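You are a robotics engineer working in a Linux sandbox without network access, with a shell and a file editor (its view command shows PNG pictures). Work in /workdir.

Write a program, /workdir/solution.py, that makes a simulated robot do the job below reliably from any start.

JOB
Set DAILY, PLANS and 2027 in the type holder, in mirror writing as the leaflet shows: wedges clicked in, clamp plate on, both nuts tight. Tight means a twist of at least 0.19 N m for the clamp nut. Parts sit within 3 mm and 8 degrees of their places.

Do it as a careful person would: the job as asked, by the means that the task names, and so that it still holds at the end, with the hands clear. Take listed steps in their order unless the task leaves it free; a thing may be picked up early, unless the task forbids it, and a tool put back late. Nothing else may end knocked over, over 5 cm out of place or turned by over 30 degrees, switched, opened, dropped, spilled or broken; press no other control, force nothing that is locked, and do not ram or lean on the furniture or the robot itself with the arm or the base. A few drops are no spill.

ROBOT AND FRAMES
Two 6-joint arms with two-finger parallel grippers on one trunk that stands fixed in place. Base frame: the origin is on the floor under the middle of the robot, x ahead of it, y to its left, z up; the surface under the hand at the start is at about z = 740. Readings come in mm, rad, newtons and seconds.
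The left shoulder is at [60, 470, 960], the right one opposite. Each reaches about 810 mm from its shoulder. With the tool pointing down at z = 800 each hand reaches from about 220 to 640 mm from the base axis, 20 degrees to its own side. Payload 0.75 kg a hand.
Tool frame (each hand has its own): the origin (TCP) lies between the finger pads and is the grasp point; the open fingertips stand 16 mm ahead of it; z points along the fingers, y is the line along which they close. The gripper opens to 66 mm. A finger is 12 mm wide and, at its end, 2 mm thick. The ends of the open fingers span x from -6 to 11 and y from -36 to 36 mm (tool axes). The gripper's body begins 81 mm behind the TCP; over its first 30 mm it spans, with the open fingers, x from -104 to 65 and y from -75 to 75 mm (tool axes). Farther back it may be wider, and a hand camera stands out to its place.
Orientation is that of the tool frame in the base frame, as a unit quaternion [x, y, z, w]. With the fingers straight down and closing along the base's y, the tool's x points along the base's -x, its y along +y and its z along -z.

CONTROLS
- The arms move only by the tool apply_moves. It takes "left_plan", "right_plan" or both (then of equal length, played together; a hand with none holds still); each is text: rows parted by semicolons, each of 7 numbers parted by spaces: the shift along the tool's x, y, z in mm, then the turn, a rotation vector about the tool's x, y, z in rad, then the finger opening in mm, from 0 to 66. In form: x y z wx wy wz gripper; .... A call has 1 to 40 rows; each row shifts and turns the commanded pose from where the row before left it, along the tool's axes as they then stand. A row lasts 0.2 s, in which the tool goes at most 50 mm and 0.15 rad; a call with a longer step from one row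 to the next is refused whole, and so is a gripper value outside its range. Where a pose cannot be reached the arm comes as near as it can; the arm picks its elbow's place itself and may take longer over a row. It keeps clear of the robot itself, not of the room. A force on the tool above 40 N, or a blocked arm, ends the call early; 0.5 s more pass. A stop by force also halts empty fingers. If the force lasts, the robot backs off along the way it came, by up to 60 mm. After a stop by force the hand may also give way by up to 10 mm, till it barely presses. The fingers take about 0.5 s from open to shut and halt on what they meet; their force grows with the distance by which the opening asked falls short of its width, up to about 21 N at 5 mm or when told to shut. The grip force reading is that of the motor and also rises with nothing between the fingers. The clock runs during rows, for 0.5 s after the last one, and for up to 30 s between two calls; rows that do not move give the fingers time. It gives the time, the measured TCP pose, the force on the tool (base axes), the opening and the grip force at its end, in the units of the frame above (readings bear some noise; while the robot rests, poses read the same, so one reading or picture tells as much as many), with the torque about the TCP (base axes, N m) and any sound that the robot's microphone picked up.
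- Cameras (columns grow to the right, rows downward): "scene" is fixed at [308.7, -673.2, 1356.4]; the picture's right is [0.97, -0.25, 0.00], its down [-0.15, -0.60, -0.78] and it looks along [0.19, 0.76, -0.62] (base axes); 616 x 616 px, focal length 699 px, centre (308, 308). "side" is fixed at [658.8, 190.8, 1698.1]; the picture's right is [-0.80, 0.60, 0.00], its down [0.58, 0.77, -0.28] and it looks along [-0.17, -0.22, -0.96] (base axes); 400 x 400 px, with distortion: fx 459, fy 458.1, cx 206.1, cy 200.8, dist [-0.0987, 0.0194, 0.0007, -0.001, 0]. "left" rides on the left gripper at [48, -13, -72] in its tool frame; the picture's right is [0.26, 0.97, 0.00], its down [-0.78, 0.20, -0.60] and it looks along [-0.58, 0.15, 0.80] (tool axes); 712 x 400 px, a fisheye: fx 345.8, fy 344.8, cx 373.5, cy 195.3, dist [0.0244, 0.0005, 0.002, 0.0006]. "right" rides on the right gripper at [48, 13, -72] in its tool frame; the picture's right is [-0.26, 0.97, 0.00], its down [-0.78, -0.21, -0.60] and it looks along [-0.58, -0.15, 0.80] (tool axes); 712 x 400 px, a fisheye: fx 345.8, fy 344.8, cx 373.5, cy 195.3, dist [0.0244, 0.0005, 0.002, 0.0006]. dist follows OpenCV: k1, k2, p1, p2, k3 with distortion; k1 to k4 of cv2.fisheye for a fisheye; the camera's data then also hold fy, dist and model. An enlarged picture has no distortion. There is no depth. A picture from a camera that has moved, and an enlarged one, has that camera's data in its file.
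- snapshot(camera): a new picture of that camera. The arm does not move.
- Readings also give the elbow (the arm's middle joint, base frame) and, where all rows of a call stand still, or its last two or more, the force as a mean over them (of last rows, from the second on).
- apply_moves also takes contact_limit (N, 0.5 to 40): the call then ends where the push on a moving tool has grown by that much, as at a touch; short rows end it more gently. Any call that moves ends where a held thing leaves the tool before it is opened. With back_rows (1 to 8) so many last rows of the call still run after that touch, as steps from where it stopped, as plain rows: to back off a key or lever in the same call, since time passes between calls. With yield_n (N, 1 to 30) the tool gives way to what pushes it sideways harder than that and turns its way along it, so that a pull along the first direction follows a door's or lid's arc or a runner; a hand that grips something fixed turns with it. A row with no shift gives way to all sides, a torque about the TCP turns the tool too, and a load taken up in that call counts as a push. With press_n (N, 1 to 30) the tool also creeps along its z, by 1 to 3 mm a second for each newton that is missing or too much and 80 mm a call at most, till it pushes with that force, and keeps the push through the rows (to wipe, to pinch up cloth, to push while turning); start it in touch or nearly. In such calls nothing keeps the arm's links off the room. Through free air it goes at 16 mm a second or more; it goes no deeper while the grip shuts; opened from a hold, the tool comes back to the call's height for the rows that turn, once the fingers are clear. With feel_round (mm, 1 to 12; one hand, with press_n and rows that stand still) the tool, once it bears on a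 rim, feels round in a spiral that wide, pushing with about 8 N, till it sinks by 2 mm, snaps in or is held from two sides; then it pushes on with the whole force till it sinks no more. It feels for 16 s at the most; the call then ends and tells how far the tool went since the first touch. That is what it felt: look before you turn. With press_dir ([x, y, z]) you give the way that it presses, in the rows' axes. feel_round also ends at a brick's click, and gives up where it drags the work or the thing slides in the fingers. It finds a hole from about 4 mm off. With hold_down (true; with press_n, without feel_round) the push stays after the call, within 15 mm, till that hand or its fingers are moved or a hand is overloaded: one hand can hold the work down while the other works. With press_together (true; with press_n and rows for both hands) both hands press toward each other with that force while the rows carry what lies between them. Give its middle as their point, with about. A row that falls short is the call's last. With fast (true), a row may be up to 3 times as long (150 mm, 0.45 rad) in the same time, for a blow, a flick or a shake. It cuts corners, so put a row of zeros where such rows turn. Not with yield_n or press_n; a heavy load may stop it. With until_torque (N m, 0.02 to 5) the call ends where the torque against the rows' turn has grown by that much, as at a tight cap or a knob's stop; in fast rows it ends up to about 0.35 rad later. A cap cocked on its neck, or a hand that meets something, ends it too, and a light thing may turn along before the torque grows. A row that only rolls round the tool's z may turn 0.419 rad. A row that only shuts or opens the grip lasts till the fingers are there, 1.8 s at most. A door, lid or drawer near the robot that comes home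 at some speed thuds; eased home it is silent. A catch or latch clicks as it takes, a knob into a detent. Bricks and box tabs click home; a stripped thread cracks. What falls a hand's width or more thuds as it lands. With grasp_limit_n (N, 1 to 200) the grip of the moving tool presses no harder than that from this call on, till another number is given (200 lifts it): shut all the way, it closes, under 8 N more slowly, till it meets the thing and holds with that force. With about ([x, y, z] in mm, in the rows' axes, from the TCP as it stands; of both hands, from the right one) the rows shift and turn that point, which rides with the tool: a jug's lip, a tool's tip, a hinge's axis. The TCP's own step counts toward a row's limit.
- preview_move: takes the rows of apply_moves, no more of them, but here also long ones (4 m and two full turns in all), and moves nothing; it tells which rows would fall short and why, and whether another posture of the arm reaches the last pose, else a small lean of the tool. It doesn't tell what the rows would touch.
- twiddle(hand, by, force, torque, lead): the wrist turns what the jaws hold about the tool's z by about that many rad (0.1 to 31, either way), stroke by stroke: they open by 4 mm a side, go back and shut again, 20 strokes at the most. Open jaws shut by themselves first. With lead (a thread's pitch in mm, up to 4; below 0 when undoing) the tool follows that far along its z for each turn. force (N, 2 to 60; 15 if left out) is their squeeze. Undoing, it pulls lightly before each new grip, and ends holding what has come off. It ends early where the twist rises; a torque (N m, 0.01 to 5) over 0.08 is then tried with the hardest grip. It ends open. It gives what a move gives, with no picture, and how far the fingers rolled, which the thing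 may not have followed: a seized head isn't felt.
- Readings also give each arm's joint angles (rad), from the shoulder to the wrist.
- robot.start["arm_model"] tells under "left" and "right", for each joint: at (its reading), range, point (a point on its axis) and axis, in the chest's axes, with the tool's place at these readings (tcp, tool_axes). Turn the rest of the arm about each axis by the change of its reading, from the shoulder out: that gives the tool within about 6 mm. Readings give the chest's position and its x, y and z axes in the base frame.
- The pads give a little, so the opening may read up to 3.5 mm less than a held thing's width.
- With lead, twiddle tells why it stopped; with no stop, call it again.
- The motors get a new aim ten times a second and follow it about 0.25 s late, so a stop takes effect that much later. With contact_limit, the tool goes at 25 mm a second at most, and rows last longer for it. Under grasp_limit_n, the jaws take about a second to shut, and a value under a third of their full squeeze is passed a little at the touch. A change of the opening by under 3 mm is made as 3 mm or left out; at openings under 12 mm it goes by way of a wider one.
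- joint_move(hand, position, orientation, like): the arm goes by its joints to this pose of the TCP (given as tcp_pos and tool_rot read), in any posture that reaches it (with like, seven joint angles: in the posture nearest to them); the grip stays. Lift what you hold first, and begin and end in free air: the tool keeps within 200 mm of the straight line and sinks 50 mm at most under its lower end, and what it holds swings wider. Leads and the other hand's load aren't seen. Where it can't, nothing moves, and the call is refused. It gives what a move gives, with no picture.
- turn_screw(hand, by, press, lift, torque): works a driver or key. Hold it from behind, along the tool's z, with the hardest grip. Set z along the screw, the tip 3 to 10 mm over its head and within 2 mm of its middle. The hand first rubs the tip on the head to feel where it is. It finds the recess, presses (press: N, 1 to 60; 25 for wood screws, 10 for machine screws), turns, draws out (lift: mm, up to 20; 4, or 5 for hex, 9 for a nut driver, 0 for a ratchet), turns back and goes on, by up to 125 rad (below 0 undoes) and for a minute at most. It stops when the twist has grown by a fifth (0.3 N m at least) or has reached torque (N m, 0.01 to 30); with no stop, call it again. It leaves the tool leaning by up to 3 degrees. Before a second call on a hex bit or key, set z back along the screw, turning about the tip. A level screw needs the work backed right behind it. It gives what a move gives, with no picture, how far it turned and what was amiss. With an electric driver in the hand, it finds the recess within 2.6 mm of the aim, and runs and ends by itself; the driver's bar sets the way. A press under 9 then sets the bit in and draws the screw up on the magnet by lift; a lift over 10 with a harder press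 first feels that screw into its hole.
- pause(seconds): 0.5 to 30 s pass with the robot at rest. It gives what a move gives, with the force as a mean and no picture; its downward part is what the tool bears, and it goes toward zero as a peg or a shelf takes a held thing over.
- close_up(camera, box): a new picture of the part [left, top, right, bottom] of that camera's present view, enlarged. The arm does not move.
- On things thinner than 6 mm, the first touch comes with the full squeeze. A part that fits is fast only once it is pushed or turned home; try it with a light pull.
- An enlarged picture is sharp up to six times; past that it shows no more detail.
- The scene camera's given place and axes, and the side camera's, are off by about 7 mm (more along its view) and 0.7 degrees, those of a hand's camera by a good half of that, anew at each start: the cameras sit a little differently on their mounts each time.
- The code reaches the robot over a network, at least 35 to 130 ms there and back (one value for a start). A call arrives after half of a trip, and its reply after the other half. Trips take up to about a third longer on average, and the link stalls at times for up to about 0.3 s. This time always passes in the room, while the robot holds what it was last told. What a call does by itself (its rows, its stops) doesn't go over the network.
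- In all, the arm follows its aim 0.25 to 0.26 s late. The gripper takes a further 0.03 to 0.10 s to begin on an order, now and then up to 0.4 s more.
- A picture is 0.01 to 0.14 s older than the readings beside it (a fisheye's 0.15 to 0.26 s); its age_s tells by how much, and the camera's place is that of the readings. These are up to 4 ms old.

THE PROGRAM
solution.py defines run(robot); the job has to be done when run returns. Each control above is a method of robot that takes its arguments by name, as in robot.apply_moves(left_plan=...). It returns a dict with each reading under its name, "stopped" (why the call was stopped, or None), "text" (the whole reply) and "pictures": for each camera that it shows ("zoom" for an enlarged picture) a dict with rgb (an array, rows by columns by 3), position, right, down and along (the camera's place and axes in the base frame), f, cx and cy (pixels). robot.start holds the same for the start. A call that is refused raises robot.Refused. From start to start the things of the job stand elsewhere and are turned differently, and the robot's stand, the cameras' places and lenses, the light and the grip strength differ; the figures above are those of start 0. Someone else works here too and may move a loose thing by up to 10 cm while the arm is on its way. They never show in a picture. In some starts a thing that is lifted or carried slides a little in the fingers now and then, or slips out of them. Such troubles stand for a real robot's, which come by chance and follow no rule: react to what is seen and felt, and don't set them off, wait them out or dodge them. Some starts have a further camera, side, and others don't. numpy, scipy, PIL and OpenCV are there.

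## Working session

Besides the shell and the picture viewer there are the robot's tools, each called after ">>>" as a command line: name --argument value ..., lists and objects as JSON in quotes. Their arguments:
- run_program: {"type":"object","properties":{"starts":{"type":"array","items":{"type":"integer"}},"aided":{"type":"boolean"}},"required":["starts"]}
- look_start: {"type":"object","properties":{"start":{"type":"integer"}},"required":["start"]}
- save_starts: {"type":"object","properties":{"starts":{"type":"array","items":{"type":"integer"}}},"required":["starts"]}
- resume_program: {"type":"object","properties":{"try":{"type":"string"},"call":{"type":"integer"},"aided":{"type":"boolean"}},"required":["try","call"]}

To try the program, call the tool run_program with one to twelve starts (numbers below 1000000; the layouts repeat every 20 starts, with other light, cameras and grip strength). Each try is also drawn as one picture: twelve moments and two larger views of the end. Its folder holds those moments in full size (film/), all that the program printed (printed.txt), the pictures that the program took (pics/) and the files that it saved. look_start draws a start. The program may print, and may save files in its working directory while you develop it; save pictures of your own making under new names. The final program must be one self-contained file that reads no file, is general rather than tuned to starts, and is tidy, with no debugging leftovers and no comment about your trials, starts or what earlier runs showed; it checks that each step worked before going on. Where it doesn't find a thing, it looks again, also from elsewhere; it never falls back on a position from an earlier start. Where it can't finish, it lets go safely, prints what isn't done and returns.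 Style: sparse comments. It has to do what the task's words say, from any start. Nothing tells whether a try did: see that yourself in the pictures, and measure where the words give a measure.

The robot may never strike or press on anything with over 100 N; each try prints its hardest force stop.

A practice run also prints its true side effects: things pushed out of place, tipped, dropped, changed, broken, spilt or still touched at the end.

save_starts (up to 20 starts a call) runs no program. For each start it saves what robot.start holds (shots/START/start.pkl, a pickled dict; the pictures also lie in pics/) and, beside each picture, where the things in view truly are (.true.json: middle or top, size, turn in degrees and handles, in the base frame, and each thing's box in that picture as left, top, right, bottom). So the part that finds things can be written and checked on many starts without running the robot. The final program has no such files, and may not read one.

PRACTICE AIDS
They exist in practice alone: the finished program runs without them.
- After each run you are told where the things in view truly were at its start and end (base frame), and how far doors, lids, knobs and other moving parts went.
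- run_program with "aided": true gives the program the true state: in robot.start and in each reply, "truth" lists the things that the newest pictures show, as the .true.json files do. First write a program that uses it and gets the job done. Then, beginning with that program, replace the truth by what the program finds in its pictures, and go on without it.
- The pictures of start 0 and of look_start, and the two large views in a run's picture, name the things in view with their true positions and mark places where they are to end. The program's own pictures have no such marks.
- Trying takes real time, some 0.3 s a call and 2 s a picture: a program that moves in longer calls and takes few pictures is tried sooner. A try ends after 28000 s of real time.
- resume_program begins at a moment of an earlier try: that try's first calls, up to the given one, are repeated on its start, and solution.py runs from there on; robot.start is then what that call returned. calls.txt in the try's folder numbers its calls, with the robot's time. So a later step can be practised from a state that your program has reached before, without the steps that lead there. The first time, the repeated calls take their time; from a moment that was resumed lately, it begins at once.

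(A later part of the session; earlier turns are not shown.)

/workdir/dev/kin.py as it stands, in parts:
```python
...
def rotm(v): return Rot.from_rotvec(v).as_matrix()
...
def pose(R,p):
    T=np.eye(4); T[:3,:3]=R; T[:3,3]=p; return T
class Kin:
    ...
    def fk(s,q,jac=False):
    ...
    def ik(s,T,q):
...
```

```bash
cd /workdir; cat > dev/an1.py <<'EOF'
import sys,pickle; sys.path.insert(0,'dev')
from kin import *
np.set_printoptions(precision=1,suppress=True,linewidth=200,floatmode='fixed')
D=pickle.load(open(sys.argv[1],'rb'))
K={s:Kin(D['start'],s) for s in('left','right')}
for i,e in enumerate(D['log']):
    s=e['side']; r=e['r']; q=np.array(r[s+'_joint angles'])[[0,1,3,4,5,6]]
    if s!='right': continue
    qc=K[s].ik(e['cmd'],q); p=np.array(r[s+'_tcp_pos'])
    print(i,e['tag'],e['cmd'][:3,3],'err',p-e['cmd'][:3,3],'dq',' '.join('%4.0f'%v for v in(q-qc)*1000),'qc',' '.join('%4.0f'%v for v in qc*1000), 'fk%.1f'%np.linalg.norm(K[s].fk(q)[:3,3]-p),r['stopped'] or '')
EOF
python3 dev/an1.py runs/005_start0/log.pkl
```

```text
1  [ 400.0 -250.0  950.0] err [-0.9  0.7 -1.6] dq   -0    5    1    8    6  -20 qc  339  103 1914  587 1019 1622 fk0.6 
2  [485.0 -20.0 860.0] err [-6.4 -4.1 -0.3] dq    0  -31   60   14  -25  -20 qc  689  837 1017  480  992 2053 fk0.4 
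3  [485.0 -20.0 820.0] err [-2.2 -1.4  3.9] dq    0  -18   20    1   -5    0 qc  689  894 1048  510  914 2002 fk0.6 
4 s0 [486.5 -20.0 820.0] err [-2.9 -0.5  0.9] dq    2  -12   21    5  -10   -1 qc  687  899 1038  508  919 2003 fk0.4 
5 s0 [488.0 -20.0 820.0] err [-3.5  0.8  0.6] dq    4  -11   20    6   -9   -2 qc  685  903 1029  507  924 2004 fk0.5 
6 s0 [489.5 -20.0 820.0] err [-4.2  1.8  0.3] dq    5   -9   16    5   -7   -3 qc  684  908 1019  506  929 2005 fk0.8 
7 s0 [491.0 -20.0 820.0] err [-5.1  2.5  0.4] dq    7   -9   16    6   -7   -4 qc  682  913 1010  505  934 2006 fk0.5 
8 s0 [492.5 -20.0 820.0] err [-4.5  3.3  0.6] dq    8   -3    5    5    2   -3 qc  680  918 1000  503  939 2007 fk0.5 
9 s0 [494.0 -20.0 820.0] err [-3.8  2.7  1.2] dq    5   -1   -0    4    9   -1 qc  679  923  990  502  944 2008 fk0.9 
10 s0 [495.5 -20.0 820.0] err [-4.4  2.1  0.8] dq    5   -5    6    3    6   -3 qc  677  928  980  501  949 2010 fk0.6 
11 s0 [494.0 -20.0 820.0] err [-1.8  3.0  1.4] dq    3    4  -11    2   12    1 qc  679  923  990  502  944 2008 fk0.8 
12 s0 [492.5 -20.0 820.0] err [0.0 2.4 0.0] dq    2    9  -17    1   12    2 qc  680  918 1000  503  939 2007 fk0.5 
13 s0 [491.0 -20.0 820.0] err [ 0.0  0.8 -3.8] dq   -0   14  -15   -1   10    3 qc  682  913 1010  505  934 2006 fk0.4 
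14 s0 [489.5 -20.0 820.0] err [ 0.1 -0.4 -7.0] dq   -2   19  -15   -2   12    4 qc  684  908 1019  506  929 2005 fk0.5 
15 s0 [488.0 -20.0 820.0] err [ -0.3  -1.9 -10.6] dq   -3   24  -13   -1   11    5 qc  685  903 1029  507  924 2004 fk0.4 
16 s0 [486.5 -20.0 820.0] err [  0.4  -2.6 -12.4] dq   -5   28  -15   -2   13    6 qc  687  899 1038  508  919 2003 fk0.9 
17 s0 [485.0 -20.0 820.0] err [  0.1  -2.3 -12.9] dq   -3   28  -15   -2   11    7 qc  689  894 1048  510  914 2002 fk0.6 
18 s1 [485.0 -18.5 820.0] err [ -0.4  -3.3 -12.7] dq   -5   24   -7    0    6    3 qc  691  898 1040  508  917 2006 fk0.4 
19 s1 [485.0 -17.0 820.0] err [ -1.5  -4.0 -12.6] dq   -4   20    1    2    6   -2 qc  693  902 1032  506  919 2011 fk0.4 
20 s1 [485.0 -15.5 820.0] err [-0.7 -4.3 -9.9] dq   -6   14    2    4    8   -3 qc  695  906 1024  504  922 2015 fk0.6 
21 s1 [485.0 -14.0 820.0] err [-0.1 -3.4 -6.7] dq   -6   10   -0    2    8   -2 qc  697  910 1016  502  924 2020 fk0.6 
22 s1 [485.0 -12.5 820.0] err [ 1.3 -3.5 -3.4] dq   -6    6   -3    3   10   -3 qc  699  914 1008  500  927 2024 fk0.8 
23 s1 [485.0 -11.0 820.0] err [ 1.2 -2.5 -0.8] dq   -5    2   -3    1   10   -1 qc  701  918 1000  498  929 2029 fk0.3 
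24 s1 [485.0  -9.5 820.0] err [ 0.6 -3.3 -0.6] dq   -7   -0    3    3    9   -3 qc  703  922  992  496  932 2033 fk0.9 
25 s1 [485.0 -11.0 820.0] err [ 0.9 -1.6 -0.5] dq   -3    4   -5    1   10    1 qc  701  918 1000  498  929 2029 fk0.8 
26 s1 [485.0 -12.5 820.0] err [ 1.0  0.0 -0.5] dq   -1    8  -13   -1   10    6 qc  699  914 1008  500  927 2024 fk0.6 
27 s1 [485.0 -14.0 820.0] err [ 0.2  0.7 -2.1] dq    1   12  -16   -3   13    6 qc  697  910 1016  502  924 2020 fk0.8 
28 s1 [485.0 -15.5 820.0] err [-0.7  1.9 -3.6] dq    3   16  -20   -3   13    8 qc  695  906 1024  504  922 2015 fk0.4 
29 s1 [485.0 -17.0 820.0] err [-2.7  1.9 -6.8] dq    5   20  -16   -2   13    7 qc  693  902 1032  506  919 2011 fk1.0 
30 s1 [485.0 -18.5 820.0] err [ -3.6   1.6 -10.1] dq    5   22  -14    0   10    5 qc  691  898 1040  508  917 2006 fk0.8 
31 s1 [485.0 -20.0 820.0] err [ -4.6   1.9 -12.5] dq    6   26  -13    0    9    5 qc  689  894 1048  510  914 2002 fk0.5 
32 s2 [485.0 -20.0 821.5] err [ -3.9   1.1 -13.1] dq    6   26  -10    2    6    3 qc  689  892 1047  508  917 2004 fk1.0 
33 s2 [485.0 -20.0 823.0] err [ -4.2   0.8 -13.5] dq    4   26   -6    3    3    1 qc  689  889 1046  507  920 2006 fk0.3 
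34 s2 [485.0 -20.0 824.5] err [ -5.6   0.1 -15.2] dq    4   28   -5    4    9   -0 qc  689  887 1045  506  923 2007 fk0.4 
35 s2 [485.0 -20.0 826.0] err [ -5.4  -0.1 -15.5] dq    4   28   -4    5    9   -2 qc  689  885 1044  505  925 2009 fk0.6 
36 s2 [485.0 -20.0 827.5] err [ -5.5  -0.4 -16.4] dq    4   29   -4    4    9   -0 qc  689  882 1044  504  928 2011 fk0.6 
37 s2 [485.0 -20.0 829.0] err [ -5.2  -0.3 -16.0] dq    4   28   -5    3    6   -2 qc  689  880 1043  503  931 2013 fk0.6 
38 s2 [485.0 -20.0 830.5] err [ -4.9  -0.3 -15.6] dq    4   26   -4    4    5   -1 qc  689  878 1042  502  934 2015 fk1.1 
39 s2 [485.0 -20.0 829.0] err [ -5.0  -0.3 -13.8] dq    4   24   -5    1   10    1 qc  689  880 1043  503  931 2013 fk0.5 
40 s2 [485.0 -20.0 827.5] err [ -4.7  -0.3 -12.0] dq    4   22   -6    0   13    3 qc  689  882 1044  504  928 2011 fk0.6 
41 s2 [485.0 -20.0 826.0] err [ -4.5  -0.2 -10.3] dq    4   19   -6   -1   14    5 qc  689  885 1044  505  925 2009 fk0.5 
42 s2 [485.0 -20.0 824.5] err [-4.0  0.1 -8.4] dq    4   17   -7   -2   12    7 qc  689  887 1045  506  923 2007 fk0.4 
43 s2 [485.0 -20.0 823.0] err [-3.1  0.4 -6.7] dq    4   15   -8   -1   12    6 qc  689  889 1046  507  920 2006 fk0.8 
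44 s2 [485.0 -20.0 821.5] err [-2.6  0.8 -4.9] dq    4   12  -10   -2   12    8 qc  689  892 1047  508  917 2004 fk0.6 
45 s2 [485.0 -20.0 820.0] err [-2.2  1.3 -3.1] dq    2   10  -11   -2   11    7 qc  689  894 1048  510  914 2002 fk0.7 
46  [440.0  40.0 835.0] err [-2.6  1.0  1.3] dq    3    1   -6    3   14   -2 qc  823  907  968  444  915 2182 fk0.4 
47 far [440.0  40.0 815.0] err [-0.1  2.7  7.9] dq    3   -5  -15   -4   17    7 qc  823  937  980  458  877 2159 fk0.7 
48  [440.0 -40.0 835.0] err [ -1.7   1.7 -10.8] dq    4   27  -15   -3    7    6 qc  715  703 1362  558  796 1945 fk0.3 
49 far [440.0 -40.0 815.0] err [1.0 4.2 7.2] dq    4   -4  -17   -4   13   11 qc  715  739 1371  582  758 1911 fk0.5 
50  [525.0 -30.0 835.0] err [-0.6  2.5  0.8] dq    3   13  -27    1   21   10 qc  631  992  802  479 1070 2027 fk0.6 
51 far [525.0 -30.0 815.0] err [2.7 4.1 5.8] dq    3   16  -51   -7   30   18 qc  631 1019  817  490 1033 2005 fk0.5 
52  [485.0 -60.0 850.0] err [ 0.9  3.9 -8.8] dq    4   36  -42   -7   23   15 qc  630  756 1208  532  923 1929 fk0.1 
53 far [485.0 -60.0 830.0] err [0.7 4.2 5.1] dq    4    4  -24   -2   17    8 qc  630  787 1221  550  885 1900 fk0.5 
54  [450.0   0.0 870.0] err [ 0.0 -1.5 -8.5] dq   -3   20  -11    2   14   -2 qc  759  771 1107  467  939 2112 fk0.4 
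55 far [450.0   0.0 850.0] err [2.9 0.3 7.7] dq   -3   -6  -12   -3   13    4 qc  759  798 1126  483  898 2085 fk0.7 
56  [500.0 -90.0 870.0] err [ 2.4 -1.3 -8.5] dq   -5   26  -20   -1   14    5 qc  567  711 1219  533  981 1887 fk0.5 
57 far [500.0 -90.0 850.0] err [ 3.0 -0.2  7.3] dq   -5   -3  -20   -2   21    7 qc  567  740 1238  550  941 1857 fk0.2 
58  [ 440.0 -150.0  840.0] err [-0.8  1.6 -7.4] dq    0   22  -12    4    9   -5 qc  525  512 1700  673  769 1639 fk0.6 
59 pick [ 440.0 -150.0  820.0] err [0.1 2.2 6.2] dq    0  -10   -2    5   10   -6 qc  525  553 1709  707  730 1593 fk0.8 
60  [ 505.0 -208.0  840.0] err [-1.2 -0.8  0.2] dq   -3   -0    5   11    7   -4 qc  349  606 1526  633  920 1550 fk1.1 
61 pick [ 505.0 -208.0  820.0] err [1.7 0.0 3.9] dq   -3   -2   -9    5   15    1 qc  349  643 1536  655  882 1514 fk0.8 
62  [ 440.0 -324.0  840.0] err [ 1.8  2.3 -5.8] dq    1   23  -13   12    6   -6 qc  121  371 1954  700  881 1217 fk0.8 
63 pick [ 440.0 -324.0  820.0] err [3.1 3.0 4.3] dq   -1   -2  -12   10   13   -5 qc  121  417 1963  732  839 1169 fk0.8 
64  [ 590.0 -210.0  830.0] err [-0.3 -1.0  1.5] dq   -5    3   -5   10   14   -2 qc  293  891 1017  557 1134 1648 fk0.8 
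65 pick [ 590.0 -210.0  810.0] err [ 2.7 -0.4  5.0] dq   -5    3  -22    3   20   12 qc  293  922 1027  568 1099 1623 fk0.7 
66  [ 350.0 -330.0  950.0] err [ 0.0  4.7 -0.5] dq    8    7   -3   17   -0   -1 qc  137 -103 2165  596 1082 1420 fk0.9 
```

```bash
cd /workdir
python3 - <<'EOF'
import pickle,numpy as np,cv2
D=pickle.load(open('runs/005_start0/log.pkl','rb'))['log']
P=[(i,e['pics'][e['side']]['rgb']) for i,e in enumerate(D) if 'pics' in e]
print([i for i,_ in P])
d=dict(P); ks=[2,3,51,59,65,P[19][0]]
im=np.vstack([np.hstack([d[ks[2*r]],d[ks[2*r+1]]]) for r in range(3)])
cv2.imwrite('/tmp/a.png',im[...,::-1])
EOF
```

```text
[2, 3, 10, 17, 24, 31, 38, 45, 47, 49, 51, 53, 55, 57, 59, 61, 63, 65, 67, 68, 75, 82, 89, 96, 103, 110, 112, 114, 116, 118, 120, 122, 124, 126, 128, 130]
```

View /tmp/a.png

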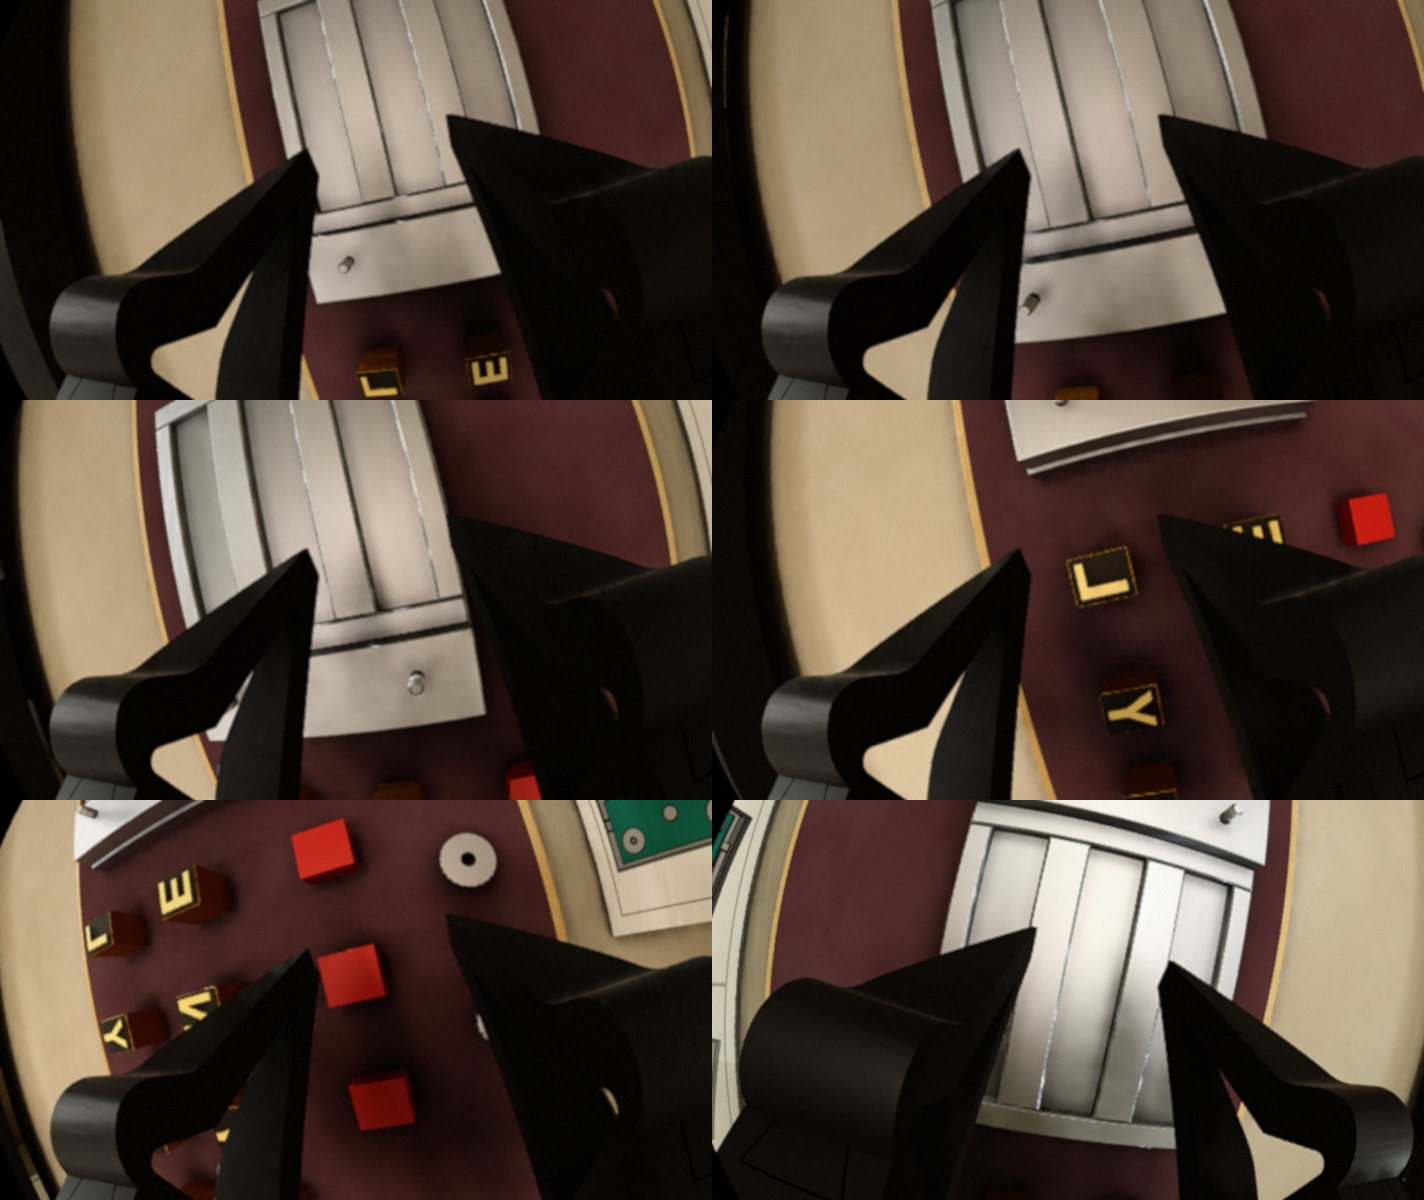

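```bash
cd /workdir; cat > dev/vis0.py <<'EOF'
import numpy as np, cv2
from scipy import ndimage as ndi
from kin import *
def campose(p):
    R=Rot.from_matrix(np.stack([p['right'],p['down'],p['along']],1)).as_matrix()
    return pose(R,p['position'])
def inv(T):
    return pose(T[:3,:3].T,-T[:3,:3].T@T[:3,3])
def app(T,X): return np.asarray(X,float)@T[:3,:3].T+T[:3,3]
def project(p,X):
    x,y,z=X[...,0],X[...,1],X[...,2]
    if p.get('model')=='fisheye':
        r=np.hypot(x,y)+1e-9; t=np.arctan2(r,z); t2=t*t; k=p['dist']
        s=t*(1+t2*(k[0]+t2*(k[1]+t2*(k[2]+t2*k[3]))))/r
        return np.stack([p['cx']+p['f']*x*s,p['cy']+p['fy']*y*s],-1)-0.5
    z=np.maximum(z,1e-3)
    return np.stack([p['cx']+p['f']*x/z,p['cy']+p['f']*y/z],-1)-0.5
def hidden(eye,X,boxes,eps=0.25):
    if not len(boxes): return np.zeros(len(X),bool)
    B=np.asarray(boxes,float); d=(eye-X)[:,None,:]; d=np.where(np.abs(d)<1e-9,1e-9,d)
    a=(B[None,:,0]+eps-X[:,None])/d; b=(B[None,:,1]-eps-X[:,None])/d
    t0=np.minimum(a,b).max(2); t1=np.maximum(a,b).min(2)
    return ((t1>np.maximum(t0,0))&(t0<1)).any(1)
def box(x0,x1,y0,y1,z0,z1): return np.array([[x0,y0,z0],[x1,y1,z1]],float)
G0=dict(zb=10,zr=16,ze=17,zs=17,zk=26,xo=68,xe=68,xs=68,xk=69,y0=81,y1=-41,ye=93,yk0=-53,yk1=-93,w=13,pitch=45)
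def holder(g):
    w,P=g['w'],g['pitch']; zb,zr=g['zb'],g['zr']; y0,y1=g['y0'],g['y1']
    B=[box(-70,70,-95,95,0,zb),box(-g['xe'],g['xe'],y0,g['ye'],zb,g['ze']),box(-g['xs'],g['xs'],g['yk0'],y1,zb,g['zs']),box(-g['xk'],g['xk'],g['yk1'],g['yk0'],zb,g['zk'])]
    R=[(-g['xo'],-P-w),(-P+w,-w),(w,P-w),(P+w,g['xo'])]
    B+=[box(a,b,y1,y0,zb,zr) for a,b in R]
    S=[]
    def rect(b,z):
        (x0,ya,_),(x1,yb,_)=b
        c=[(x0,ya,z),(x1,ya,z),(x1,yb,z),(x0,yb,z)]
        return [(c[i],c[(i+1)%4]) for i in range(4)]
    for b in B[:4]: S+=rect(b,b[1,2])
    S+=rect(B[0],0)
    for a,b in R:
        for x in(a,b): S+=[((x,y1,zr),(x,y0,zr))]
    for c in(-P,0,P):
        S+=rect(box(c-w,c+w,y1,y0,0,0),zb)
    S+=[((-g['xs'],g['yk0'],g['zs']),(g['xs'],g['yk0'],g['zs']))]
    return np.array(S,float),np.array(B)
def sample(S,n):
    X=[];D=[];I=[]
    for i,((a,b),k) in enumerate(zip(S,n)):
        t=(np.arange(k)+.5)/k; X.append(a+(b-a)*t[:,None]); D.append(np.tile((b-a)/np.linalg.norm(b-a),(k,1))); I+=[i]*k
    return np.vstack(X),np.vstack(D),np.array(I)
def gray(p):
    return np.sqrt(p['rgb'].astype(np.float32)@np.array([.3,.45,.25],np.float32)+4)
def fingers(p):
    if p.get('model')!='fisheye': return np.zeros(p['rgb'].shape[:2],bool)
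    m=(cv2.GaussianBlur(p['rgb'].max(2),(0,0),1.5)<22).astype(np.uint8)
    m=cv2.morphologyEx(m,cv2.MORPH_OPEN,np.ones((9,9),np.uint8))
    return cv2.dilate(m,np.ones((9,9),np.uint8))>0
def match(p,g,bad,T,X,D,rad,sm):
    Y=app(T,X); u=project(p,Y); t=project(p,Y+0.2*D@T[:3,:3].T)-u; t/=np.linalg.norm(t,axis=1)[:,None]+1e-12
    n=np.stack([-t[:,1],t[:,0]],1); s=np.arange(-rad-4,rad+4.1,0.5)
    P=u[:,None,None]+n[:,None,None]*s[None,:,None,None]+t[:,None,None]*np.array([-2,0,2.])[None,None,:,None]
    pr=ndi.map_coordinates(g,[P[...,1],P[...,0]],order=1,mode='nearest').mean(2)
    e=ndi.gaussian_filter1d(np.abs(ndi.gaussian_filter1d(pr,1.2,axis=1,order=1)),2*sm,axis=1)
    sc=e*np.exp(-0.5*(s/rad)**2)*((e>=np.roll(e,1,1))&(e>=np.roll(e,-1,1))&(np.abs(s)<=rad))
    k=np.clip(sc.argmax(1),1,len(s)-2); r=np.arange(len(k))
    a,b,c=e[r,k-1],e[r,k],e[r,k+1]
    off=s[k]+0.25*(a-c)/np.minimum(a-2*b+c,-1e-9)
    v=u+n*off[:,None]; H,W=g.shape
    ok=(sc.max(1)>0.025)&(v[:,0]>3)&(v[:,0]<W-4)&(v[:,1]>3)&(v[:,1]<H-4)&(Y[:,2]>0)
    vi=np.clip(np.round(v).astype(int),0,[W-1,H-1]); ok&=~bad[vi[:,1],vi[:,0]]
    return v,n,ok,b
def fit(p,T,S,B,rads=(24,16,10,6,4,3,3),sm=1.0):
    g=gray(p); bad=fingers(p)
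    n=np.maximum(2,(np.linalg.norm(S[:,1]-S[:,0],axis=1)/2.5).astype(int))
    X0,D0,I=sample(S,n)
    for rad in rads:
        vis=~hidden(inv(T)[:3,3],X0,B); X,D=X0[vis],D0[vis]
        v,nn,ok,st=match(p,g,bad,T,X,D,rad,sm); X,v,nn,st=X[ok],v[ok],nn[ok],st[ok]
        for it in range(4):
            res=lambda d:((project(p,app(T@pose(rotm(d[3:]),d[:3]),X))-v)*nn).sum(1)
            r=res(np.zeros(6)); J=np.stack([(res(np.eye(6)[i]*h)-r)/h for i,h in enumerate([.01]*3+[1e-4]*3)],1)
            w=np.minimum(1,st/0.15)/(1+(r/(0.25*rad))**2)**2
            d=-np.linalg.solve((J.T*w)@J+np.diag([1e-2]*3+[100]*3),(J.T*w)@r); T=T@pose(rotm(d[3:]),d[:3])
    return T,dict(idx=np.flatnonzero(vis)[ok],v=v,n=nn,st=st,r=r)
def draw(p,T,S,B,sc=2):
    X,D,I=sample(S,np.maximum(2,(np.linalg.norm(S[:,1]-S[:,0],axis=1)/2.5).astype(int)))
    X=X[~hidden(inv(T)[:3,3],X,B)]
    im=cv2.resize(p['rgb'],None,fx=sc,fy=sc,interpolation=cv2.INTER_CUBIC)
    for u in project(p,app(T,X)):
        cv2.circle(im,tuple(int(round(a)) for a in ((u+.5)*sc-.5)*8),8,(0,255,0),-1,cv2.LINE_AA,3)
    return im
EOF
cat > dev/geo1.py <<'EOF'
import sys,pickle; sys.path.insert(0,'dev')
from vis0 import *
from scipy.optimize import least_squares
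H=pose(np.eye(3),[485,0,749])
V=[]
for s,names in((0,['side_holder']),(7,['side_holder','scene_holder','scene_studs','scene_end']),(15,['side_holder','scene_holder','scene_studs','scene_end'])):
    z=pickle.load(open(f'runs/004_start{s}/zooms.pkl','rb'))
    V+=[z[n] for n in names]
import json
from PIL import Image
def load(f):
    p={k:(np.array(v) if isinstance(v,list) else v) for k,v in json.load(open(f+'.json')).items()}; p['rgb']=np.array(Image.open(f+'.png').convert('RGB')); return p
V+=[load('runs/002_start13/pics/001_zoom')]; 
Hs=[H]*(len(V)-1)+[pose(rotm([0,0,0.017]),[475,-5,749])]
V+=[load('runs/003_start0/pics/005_zoom')]; Hs+=[H]
g=dict(G0); S,B=holder(g)
def coarse(p,T):
    X,D,I=sample(S,np.maximum(2,(np.linalg.norm(S[:,1]-S[:,0],axis=1)/2.5).astype(int)))
    X=X[~hidden(inv(T)[:3,3],X,B)]
    gr=gray(p); e=np.hypot(ndi.gaussian_filter(gr,1.5,order=(0,1)),ndi.gaussian_filter(gr,1.5,order=(1,0))); e=ndi.gaussian_filter(np.minimum(e,0.4),2)
    best=(-1,)
    for dx in np.arange(-24,25,1.):
        for dy in np.arange(-24,25,1.):
            T2=pose(np.eye(3),[dx,dy,0])@T; u=project(p,app(T2,X[::3]))
            s=ndi.map_coordinates(e,[u[:,1],u[:,0]],order=0).sum()
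            if s>best[0]: best=(s,T2)
    return best[1]
Ts=[coarse(p,inv(campose(p))@h) for p,h in zip(V,Hs)]
keys=list(g)
for rnd,rads in enumerate([(16,12,8,8),(8,8,6),(6,5),(4,4),(4,3),(3,3)]):
    S,B=holder(g); n=np.maximum(2,(np.linalg.norm(S[:,1]-S[:,0],axis=1)/2.5).astype(int))
    M=[]
    for i,p in enumerate(V):
        Ts[i],m=fit(p,Ts[i],S,B,rads,sm=1.0); M.append(m)
    def res(x):
        gg=dict(zip(keys,x)); X=sample(holder(gg)[0],n)[0]; out=[]
        for i,(p,m) in enumerate(zip(V,M)):
            d=x[len(keys)+6*i:][:6]
            out.append(((project(p,app(Ts[i]@pose(rotm(d[3:]/100),d[:3]),X[m['idx']]))-m['v'])*m['n']).sum(1)*np.minimum(1,m['st']/0.15)**.5)
        return np.concatenate(out)
    x=least_squares(res,np.r_[[g[k] for k in keys],np.zeros(6*len(V))],loss='cauchy',f_scale=rads[-1]/4,max_nfev=8).x
    g=dict(zip(keys,x))
    for i in range(len(V)):
        d=x[len(keys)+6*i:][:6]; Ts[i]=Ts[i]@pose(rotm(d[3:]/100),d[:3])
    print({k:round(float(v),2) for k,v in g.items()},[round(float(np.median(np.abs(m['r']))),2) for m in M])
pickle.dump((g,V,Ts),open('dev/geo1.pkl','wb'))
S,B=holder(g)
ims=[cv2.resize(draw(V[i],Ts[i],S,B),(900,900),interpolation=cv2.INTER_AREA) for i in(6,10)]
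cv2.imwrite('/tmp/a.png',np.hstack(ims)[...,::-1])
EOF
time python3 dev/geo1.py
```

```text
{'zb': 11.03, 'zr': 18.09, 'ze': 18.53, 'zs': 17.11, 'zk': 27.08, 'xo': 68.55, 'xe': 68.45, 'xs': 69.05, 'xk': 69.03, 'y0': 81.47, 'y1': -43.19, 'ye': 92.89, 'yk0': -54.7, 'yk1': -93.35, 'w': 13.5, 'pitch': 45.08} [1.21, 0.56, 1.08, 0.54, 1.11, 0.78, 0.84, 0.63, 0.86, 0.74, 1.14]
{'zb': 11.86, 'zr': 19.69, 'ze': 19.98, 'zs': 18.22, 'zk': 28.48, 'xo': 69.1, 'xe': 69.08, 'xs': 69.79, 'xk': 69.56, 'y0': 81.79, 'y1': -44.16, 'ye': 93.07, 'yk0': -55.46, 'yk1': -93.34, 'w': 13.79, 'pitch': 45.54} [0.53, 0.39, 0.59, 0.53, 0.52, 0.67, 0.37, 0.56, 0.5, 0.26, 0.63]
{'zb': 12.01, 'zr': 20.15, 'ze': 20.25, 'zs': 18.35, 'zk': 28.73, 'xo': 69.26, 'xe': 69.28, 'xs': 70.01, 'xk': 69.76, 'y0': 81.81, 'y1': -44.41, 'ye': 93.06, 'yk0': -55.73, 'yk1': -93.45, 'w': 13.91, 'pitch': 45.72} [0.45, 0.36, 0.28, 0.3, 0.37, 0.44, 0.22, 0.46, 0.34, 0.32, 0.67]
{'zb': 11.96, 'zr': 20.21, 'ze': 20.16, 'zs': 18.28, 'zk': 28.69, 'xo': 69.27, 'xe': 69.31, 'xs': 69.98, 'xk': 69.78, 'y0': 81.74, 'y1': -44.48, 'ye': 93.0, 'yk0': -55.84, 'yk1': -93.55, 'w': 13.94, 'pitch': 45.75} [0.42, 0.36, 0.17, 0.19, 0.24, 0.45, 0.18, 0.29, 0.24, 0.29, 0.56]
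{'zb': 11.82, 'zr': 20.12, 'ze': 20.05, 'zs': 18.13, 'zk': 28.56, 'xo': 69.08, 'xe': 69.12, 'xs': 69.67, 'xk': 69.6, 'y0': 81.78, 'y1': -44.18, 'ye': 92.99, 'yk0': -55.48, 'yk1': -93.0, 'w': 13.92, 'pitch': 45.64} [0.37, 0.36, 0.15, 0.19, 0.19, 0.41, 0.18, 0.25, 0.19, 0.27, 0.44]
{'zb': 11.75, 'zr': 20.06, 'ze': 19.95, 'zs': 18.04, 'zk': 28.45, 'xo': 69.01, 'xe': 69.04, 'xs': 69.59, 'xk': 69.53, 'y0': 81.75, 'y1': -44.12, 'ye': 92.96, 'yk0': -55.42, 'yk1': -92.92, 'w': 13.9, 'pitch': 45.59} [0.23, 0.23, 0.12, 0.16, 0.17, 0.39, 0.15, 0.21, 0.15, 0.26, 0.37]
real	0m12.292s
user	0m20.106s
sys	0m0.336s
```

View /tmp/a.png

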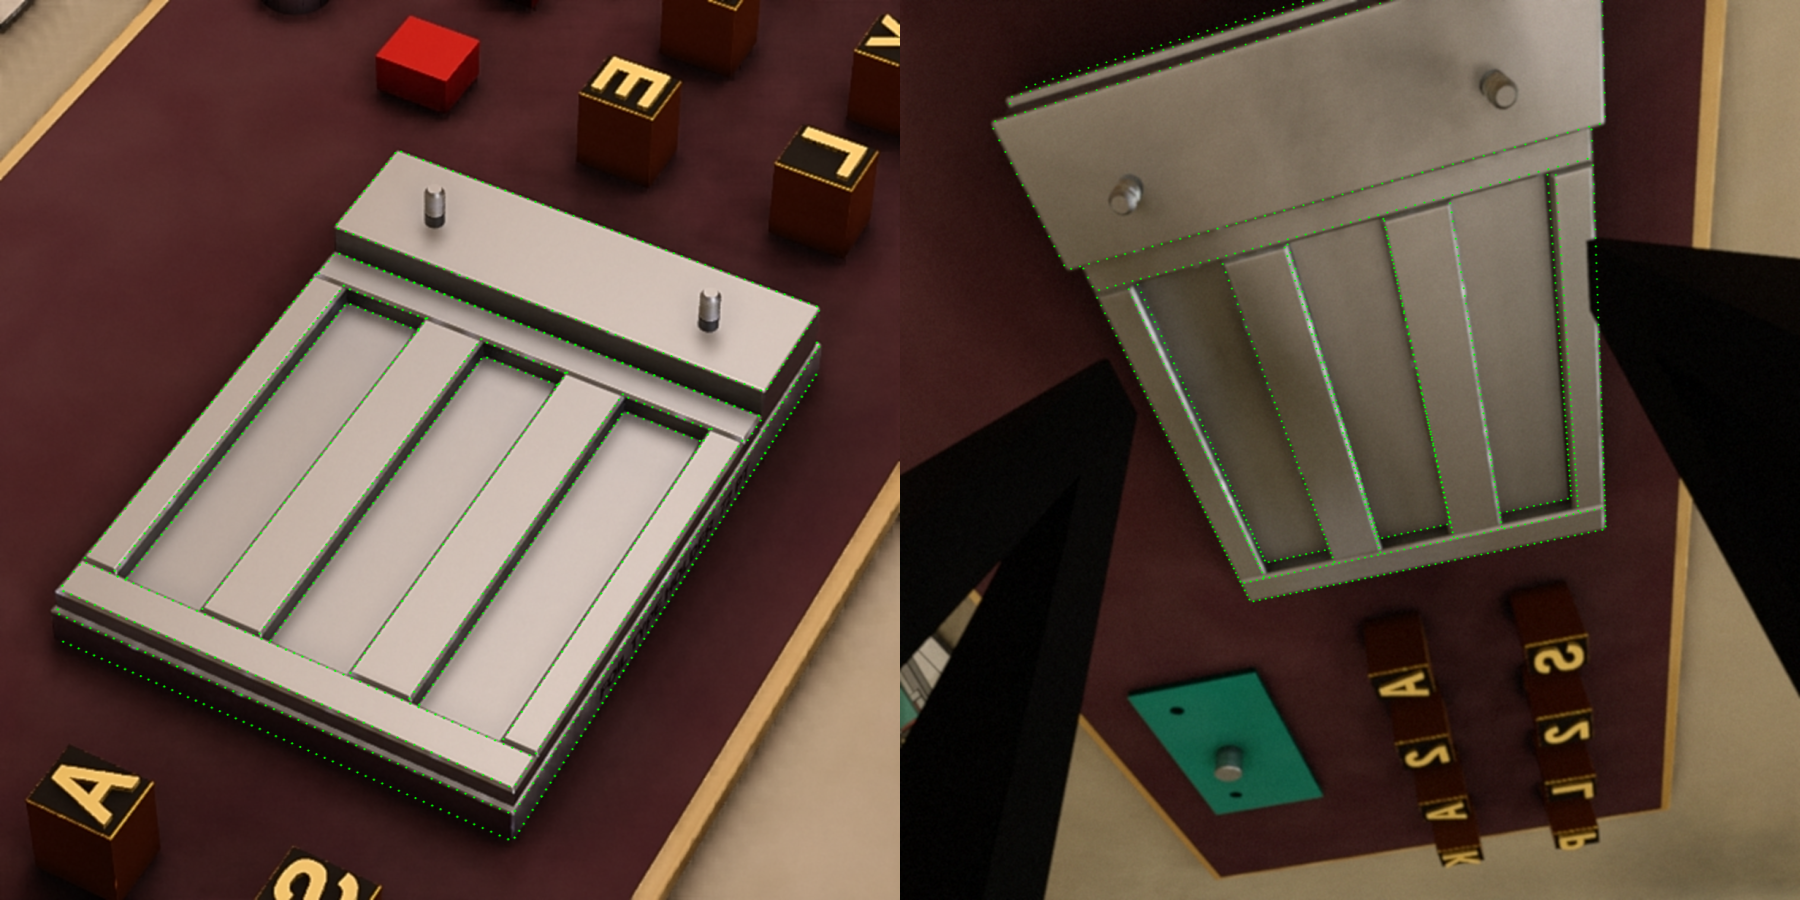

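```bash
cd /workdir; cat > dev/geo2.py <<'EOF'
import sys,pickle; sys.path.insert(0,'dev')
from vis0 import *
import vis0
from scipy.optimize import least_squares
g,V,Ts=pickle.load(open('dev/geo1.pkl','rb'))
g={k:v*45/g['pitch'] for k,v in g.items()}
BL={'S':(440,150),'2a':(440,208),'La':(440,266),'P':(440,324),'Aa':(505,150),'2b':(505,208),'Ab':(505,266),'K':(505,324),'Lb':(440,-150),'Y':(440,-208),'0':(440,-266),'D':(440,-324),'E':(505,-150),'N':(505,-208),'7':(505,-266),'I':(505,-324)}
g.update(bx=69.5,by=94.5,bz=30,bi=0.2,wx=95,wy0=-160,wy1=-215,wy2=-270,wa=12.5,wb=11,wz=15,nx=155,ny0=-185,ny1=-245,nr=12,nh=3,nz=10,px=121,py=220,pa=32,pb=62,pz=3,hx=135,hy=45,hr=4,kx=126,kr=7,kz=16,sx=45,sy=-73,sr=2.2,sz=41)
try: g.update(eval(sys.argv[1]))
except IndexError: pass
def rect(b,z):
    (x0,ya,_),(x1,yb,_)=b
    c=[(x0,ya,z),(x1,ya,z),(x1,yb,z),(x0,yb,z)]
    return [(c[i],c[(i+1)%4]) for i in range(4)]
def circ(x,y,z,r,n=16):
    a=np.arange(n+1)*2*np.pi/n; r=r*(1+0.33*(np.pi/n)**2*1.1); c=[(x+r*np.cos(t),y+r*np.sin(t),z) for t in a]
    return list(zip(c[:-1],c[1:]))
def model(g):
    S,B=holder(g); S=list(S); B=list(B)
    b=box(-g['bx'],g['bx'],-g['by'],g['by'],0,g['zb']); S[:4]=rect(b,g['zb']); B[0]=b; del S[16:20]
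    for k,(x,y) in BL.items():
        h=(12.5 if k[0] in '027' else 10)-g['bi']; b=box(x-485-12.5+g['bi'],x-485+12.5-g['bi'],y-h,y+h,0,g['bz']); B.append(b); S+=rect(b,g['bz'])
    for k in('wy0','wy1','wy2'):
        b=box(g['wx']-g['wa'],g['wx']+g['wa'],g[k]-g['wb'],g[k]+g['wb'],0,g['wz']); B.append(b); S+=rect(b,g['wz'])
    for k in('ny0','ny1'): S+=circ(g['nx'],g[k],g['nz'],g['nr'])+circ(g['nx'],g[k],g['nz'],g['nh'],8)
    b=box(g['px']-g['pa'],g['px']+g['pa'],g['py']-g['pb'],g['py']+g['pb'],0,g['pz']); S+=rect(b,g['pz'])
    for s in(-1,1): S+=circ(g['hx'],g['py']+s*g['hy'],g['pz'],g['hr'],8)+circ(s*g['sx'],g['sy'],g['sz'],g['sr'],6)
    S+=circ(g['kx'],g['py'],g['kz'],g['kr'],12)
    return np.array(S,float),np.array(B)
cams=[]
for s,c,i in((0,'side',0),(7,'side',1),(7,'scene',2),(15,'side',5),(15,'scene',6)):
    z=pickle.load(open(f'runs/004_start{s}/zooms.pkl','rb'))
    cams.append([Ts[i],[z[c+'_'+n] for n in('holder','studs','end','wedge','plate','bl','br')]])
keys=list(g); S,B=model(g); n=np.maximum(2,(np.linalg.norm(S[:,1]-S[:,0],axis=1)/2.5).astype(int))
nh=len(holder(g)[0])-4; ng=16
sched=eval(sys.argv[2])
for rad,allp in sched:
    S,B=model(g); X0,D0,I=sample(S,n); M=[]
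    for T,ps in cams:
        vis=~hidden(inv(T)[:3,3],X0,B)
        if not allp: vis&=I<nh+64
        idx=np.flatnonzero(vis); ms=[]
        for p in ps:
            v,nn,ok,st=match(p,gray(p),fingers(p),T,X0[idx],D0[idx],rad,1.0); ms.append((idx[ok],v[ok],nn[ok],np.minimum(1,st[ok]/0.15)**.5))
        M.append(ms)
    x0=np.r_[[g[k] for k in keys],np.zeros(6*len(cams))]
    def res(x):
        X=sample(model(dict(zip(keys,x)))[0],n)[0]; out=[(x-x0)*0.05]
        for i,((T,ps),ms) in enumerate(zip(cams,M)):
            d=x[len(keys)+6*i:][:6]; Y=app(T@pose(rotm(d[3:]/100),d[:3]),X)
            for p,(idx,v,nn,w) in zip(ps,ms): out.append(((project(p,Y[idx])-v)*nn).sum(1)*w)
        return np.concatenate(out)
    x=least_squares(res,x0,loss='cauchy',f_scale=rad/4,max_nfev=5).x
    if rad<=16 and (allp or rad<10): g=dict(zip(keys,x))
    for i in range(len(cams)):
        d=x[len(keys)+6*i:][:6]; cams[i][0]=cams[i][0]@pose(rotm(d[3:]/100),d[:3])
print({k:round(float(v),2) for k,v in g.items()})
S,B=model(g); pickle.dump((g,cams),open('dev/geo2.pkl','wb'))
ims=[cv2.resize(draw(cams[c][1][i],cams[c][0],S,B),(620,620),interpolation=cv2.INTER_AREA) for c,i in((2,3),(2,4),(2,1),(0,3),(0,4),(4,3))]
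cv2.imwrite('/tmp/a.png',np.vstack([np.hstack(ims[:3]),np.hstack(ims[3:])])[...,::-1])
EOF
time python3 dev/geo2.py "{}" "[(24,0),(16,0),(10,0),(6,0),(4,0)]"
```

```text
{'zb': 11.6, 'zr': 19.8, 'ze': 19.69, 'zs': 17.81, 'zk': 28.08, 'xo': 68.11, 'xe': 68.14, 'xs': 68.68, 'xk': 68.63, 'y0': 80.69, 'y1': -43.54, 'ye': 91.75, 'yk0': -54.7, 'yk1': -91.71, 'w': 13.72, 'pitch': 45.0, 'bx': 69.5, 'by': 94.5, 'bz': 30.0, 'bi': 0.2, 'wx': 95.0, 'wy0': -160.0, 'wy1': -215.0, 'wy2': -270.0, 'wa': 12.5, 'wb': 11.0, 'wz': 15.0, 'nx': 155.0, 'ny0': -185.0, 'ny1': -245.0, 'nr': 12.0, 'nh': 3.0, 'nz': 10.0, 'px': 121.0, 'py': 220.0, 'pa': 32.0, 'pb': 62.0, 'pz': 3.0, 'hx': 135.0, 'hy': 45.0, 'hr': 4.0, 'kx': 126.0, 'kr': 7.0, 'kz': 16.0, 'sx': 45.0, 'sy': -73.0, 'sr': 2.2, 'sz': 41.0}
real	0m7.328s
user	0m9.089s
sys	0m0.216s
```

View /tmp/a.png

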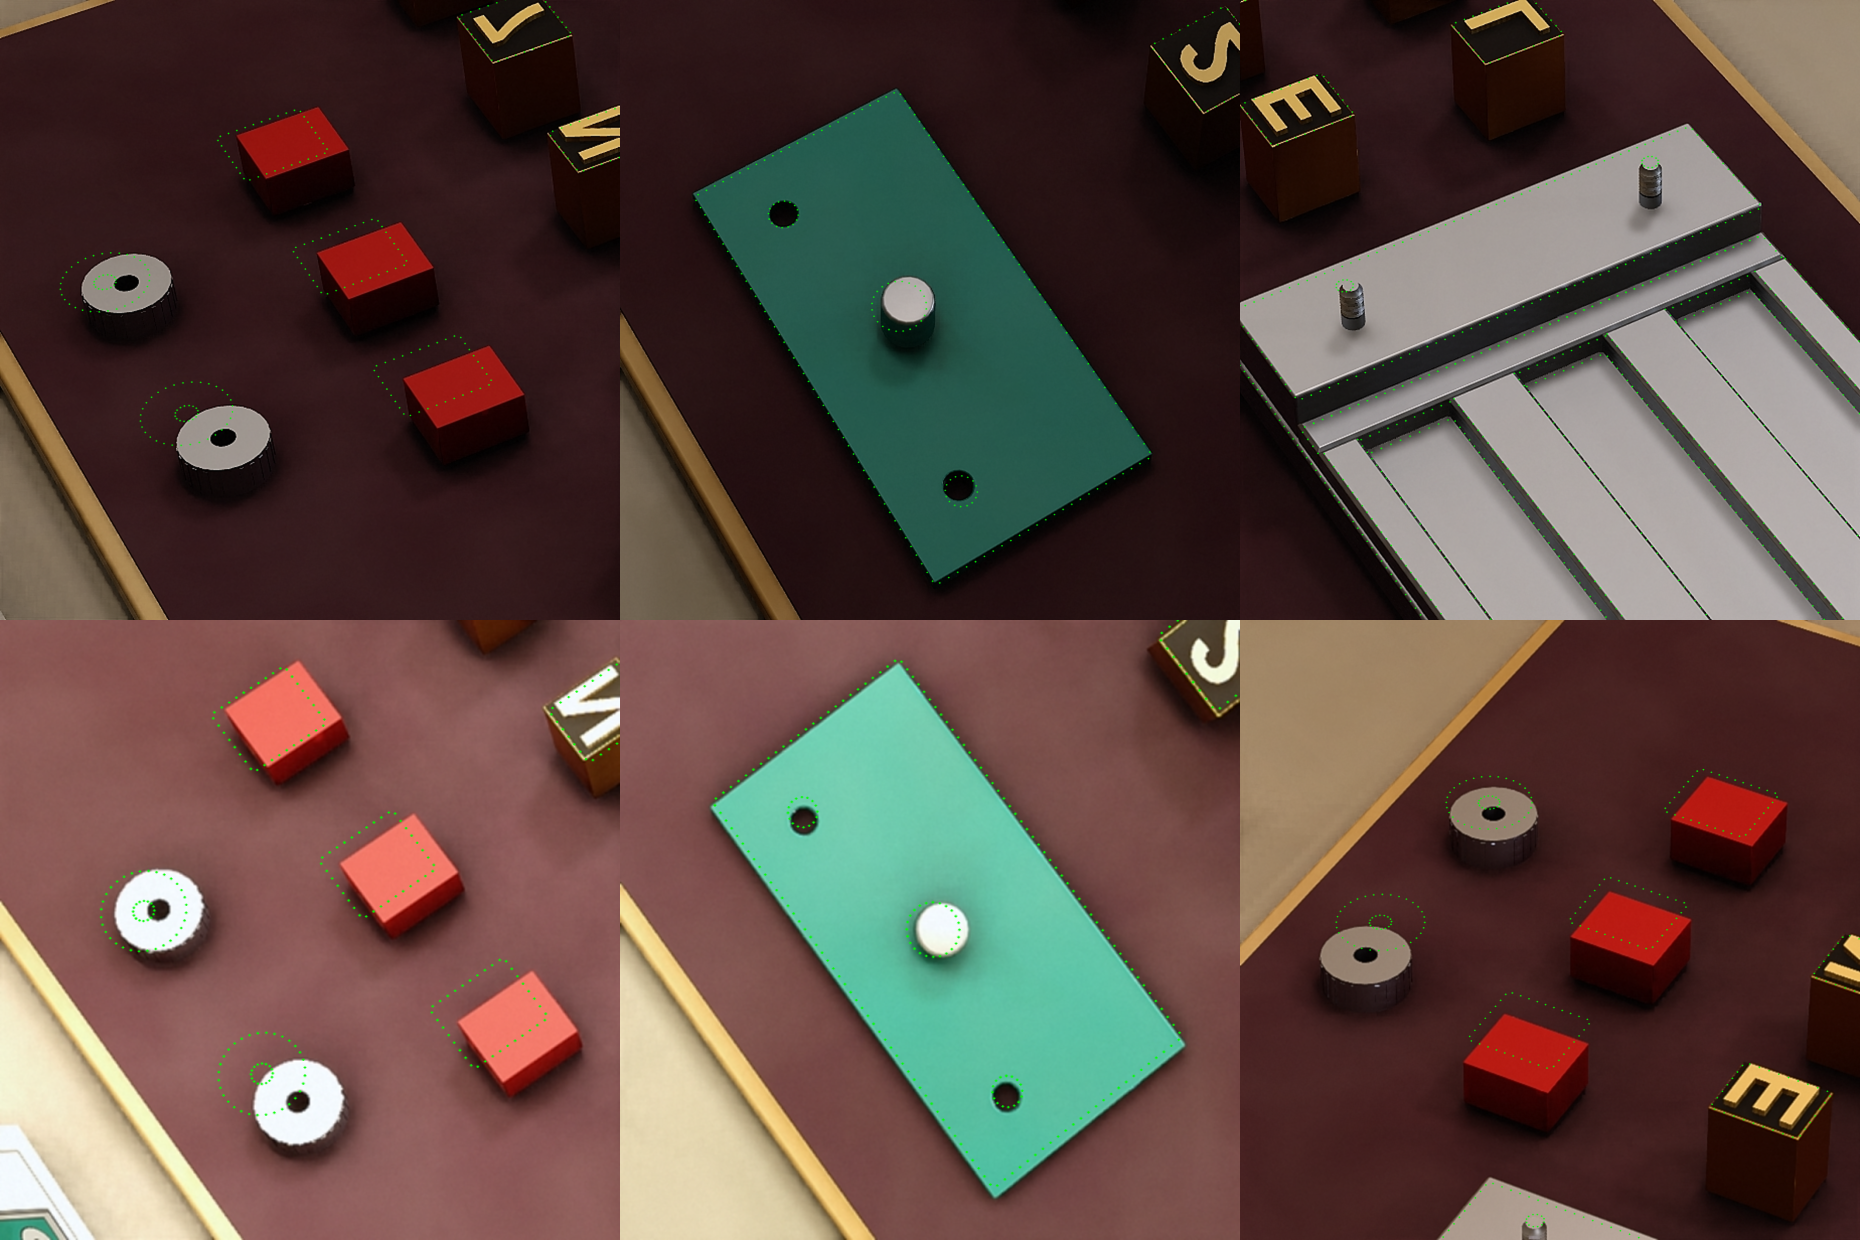

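```bash
cd /workdir; python3 - <<'EOF'
s=open('dev/geo2.py').read()
s=s.replace("x=least_squares(res,x0,loss='cauchy',f_scale=rad/4,max_nfev=5).x","""x=x0.copy(); r=res(x); J=np.stack([(res(x+np.eye(len(x))[i]*1e-3)-r)/1e-3 for i in range(len(x))],1)
    for it in range(8):
        r=res(x); w=1/(1+(r/(rad/4))**2)**2; x-=np.linalg.solve((J.T*w)@J+1.0*np.eye(len(x)),(J.T*w)@r)""")
s=s.replace("ims=[cv2.resize(draw(cams[c][1][i],cams[c][0],S,B),(620,620),interpolation=cv2.INTER_AREA) for c,i in((2,3),(2,4),(2,1),(0,3),(0,4),(4,3))]","ims=[cv2.resize(draw(cams[c][1][i],cams[c][0],S,B),(500,500),interpolation=cv2.INTER_AREA) for c,i in((2,3),(2,4),(0,3))]")
s=s.replace("np.vstack([np.hstack(ims[:3]),np.hstack(ims[3:])])","np.hstack(ims)")
open('dev/geo2.py','w').write(s)
EOF
time python3 dev/geo2.py "dict(wx=92,wy0=-152,wy1=-210,wy2=-268,nx=152,ny0=-174,ny1=-243,kx=124,kz=17)" "[(24,0),(16,0),(10,0),(6,0),(12,1),(8,1),(6,1),(4,1),(3,1),(3,1)]"
```

```text
{'zb': 11.58, 'zr': 19.99, 'ze': 19.65, 'zs': 18.2, 'zk': 28.51, 'xo': 68.1, 'xe': 68.21, 'xs': 68.62, 'xk': 68.66, 'y0': 80.89, 'y1': -44.08, 'ye': 92.12, 'yk0': -55.3, 'yk1': -92.63, 'w': 13.71, 'pitch': 44.98, 'bx': 68.22, 'by': 94.3, 'bz': 29.72, 'bi': 0.2, 'wx': 90.0, 'wy0': -149.89, 'wy1': -207.9, 'wy2': -265.92, 'wa': 12.48, 'wb': 11.01, 'wz': 16.38, 'nx': 150.0, 'ny0': -169.91, 'ny1': -239.92, 'nr': 12.07, 'nh': 3.13, 'nz': 10.86, 'px': 120.97, 'py': 219.97, 'pa': 31.91, 'pb': 61.86, 'pz': 4.68, 'hx': 134.93, 'hy': 43.92, 'hr': 3.72, 'kx': 122.98, 'kr': 6.56, 'kz': 16.23, 'sx': 44.0, 'sy': -70.71, 'sr': 2.13, 'sz': 42.28}
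real	0m9.236s
user	0m10.927s
sys	0m0.092s
```

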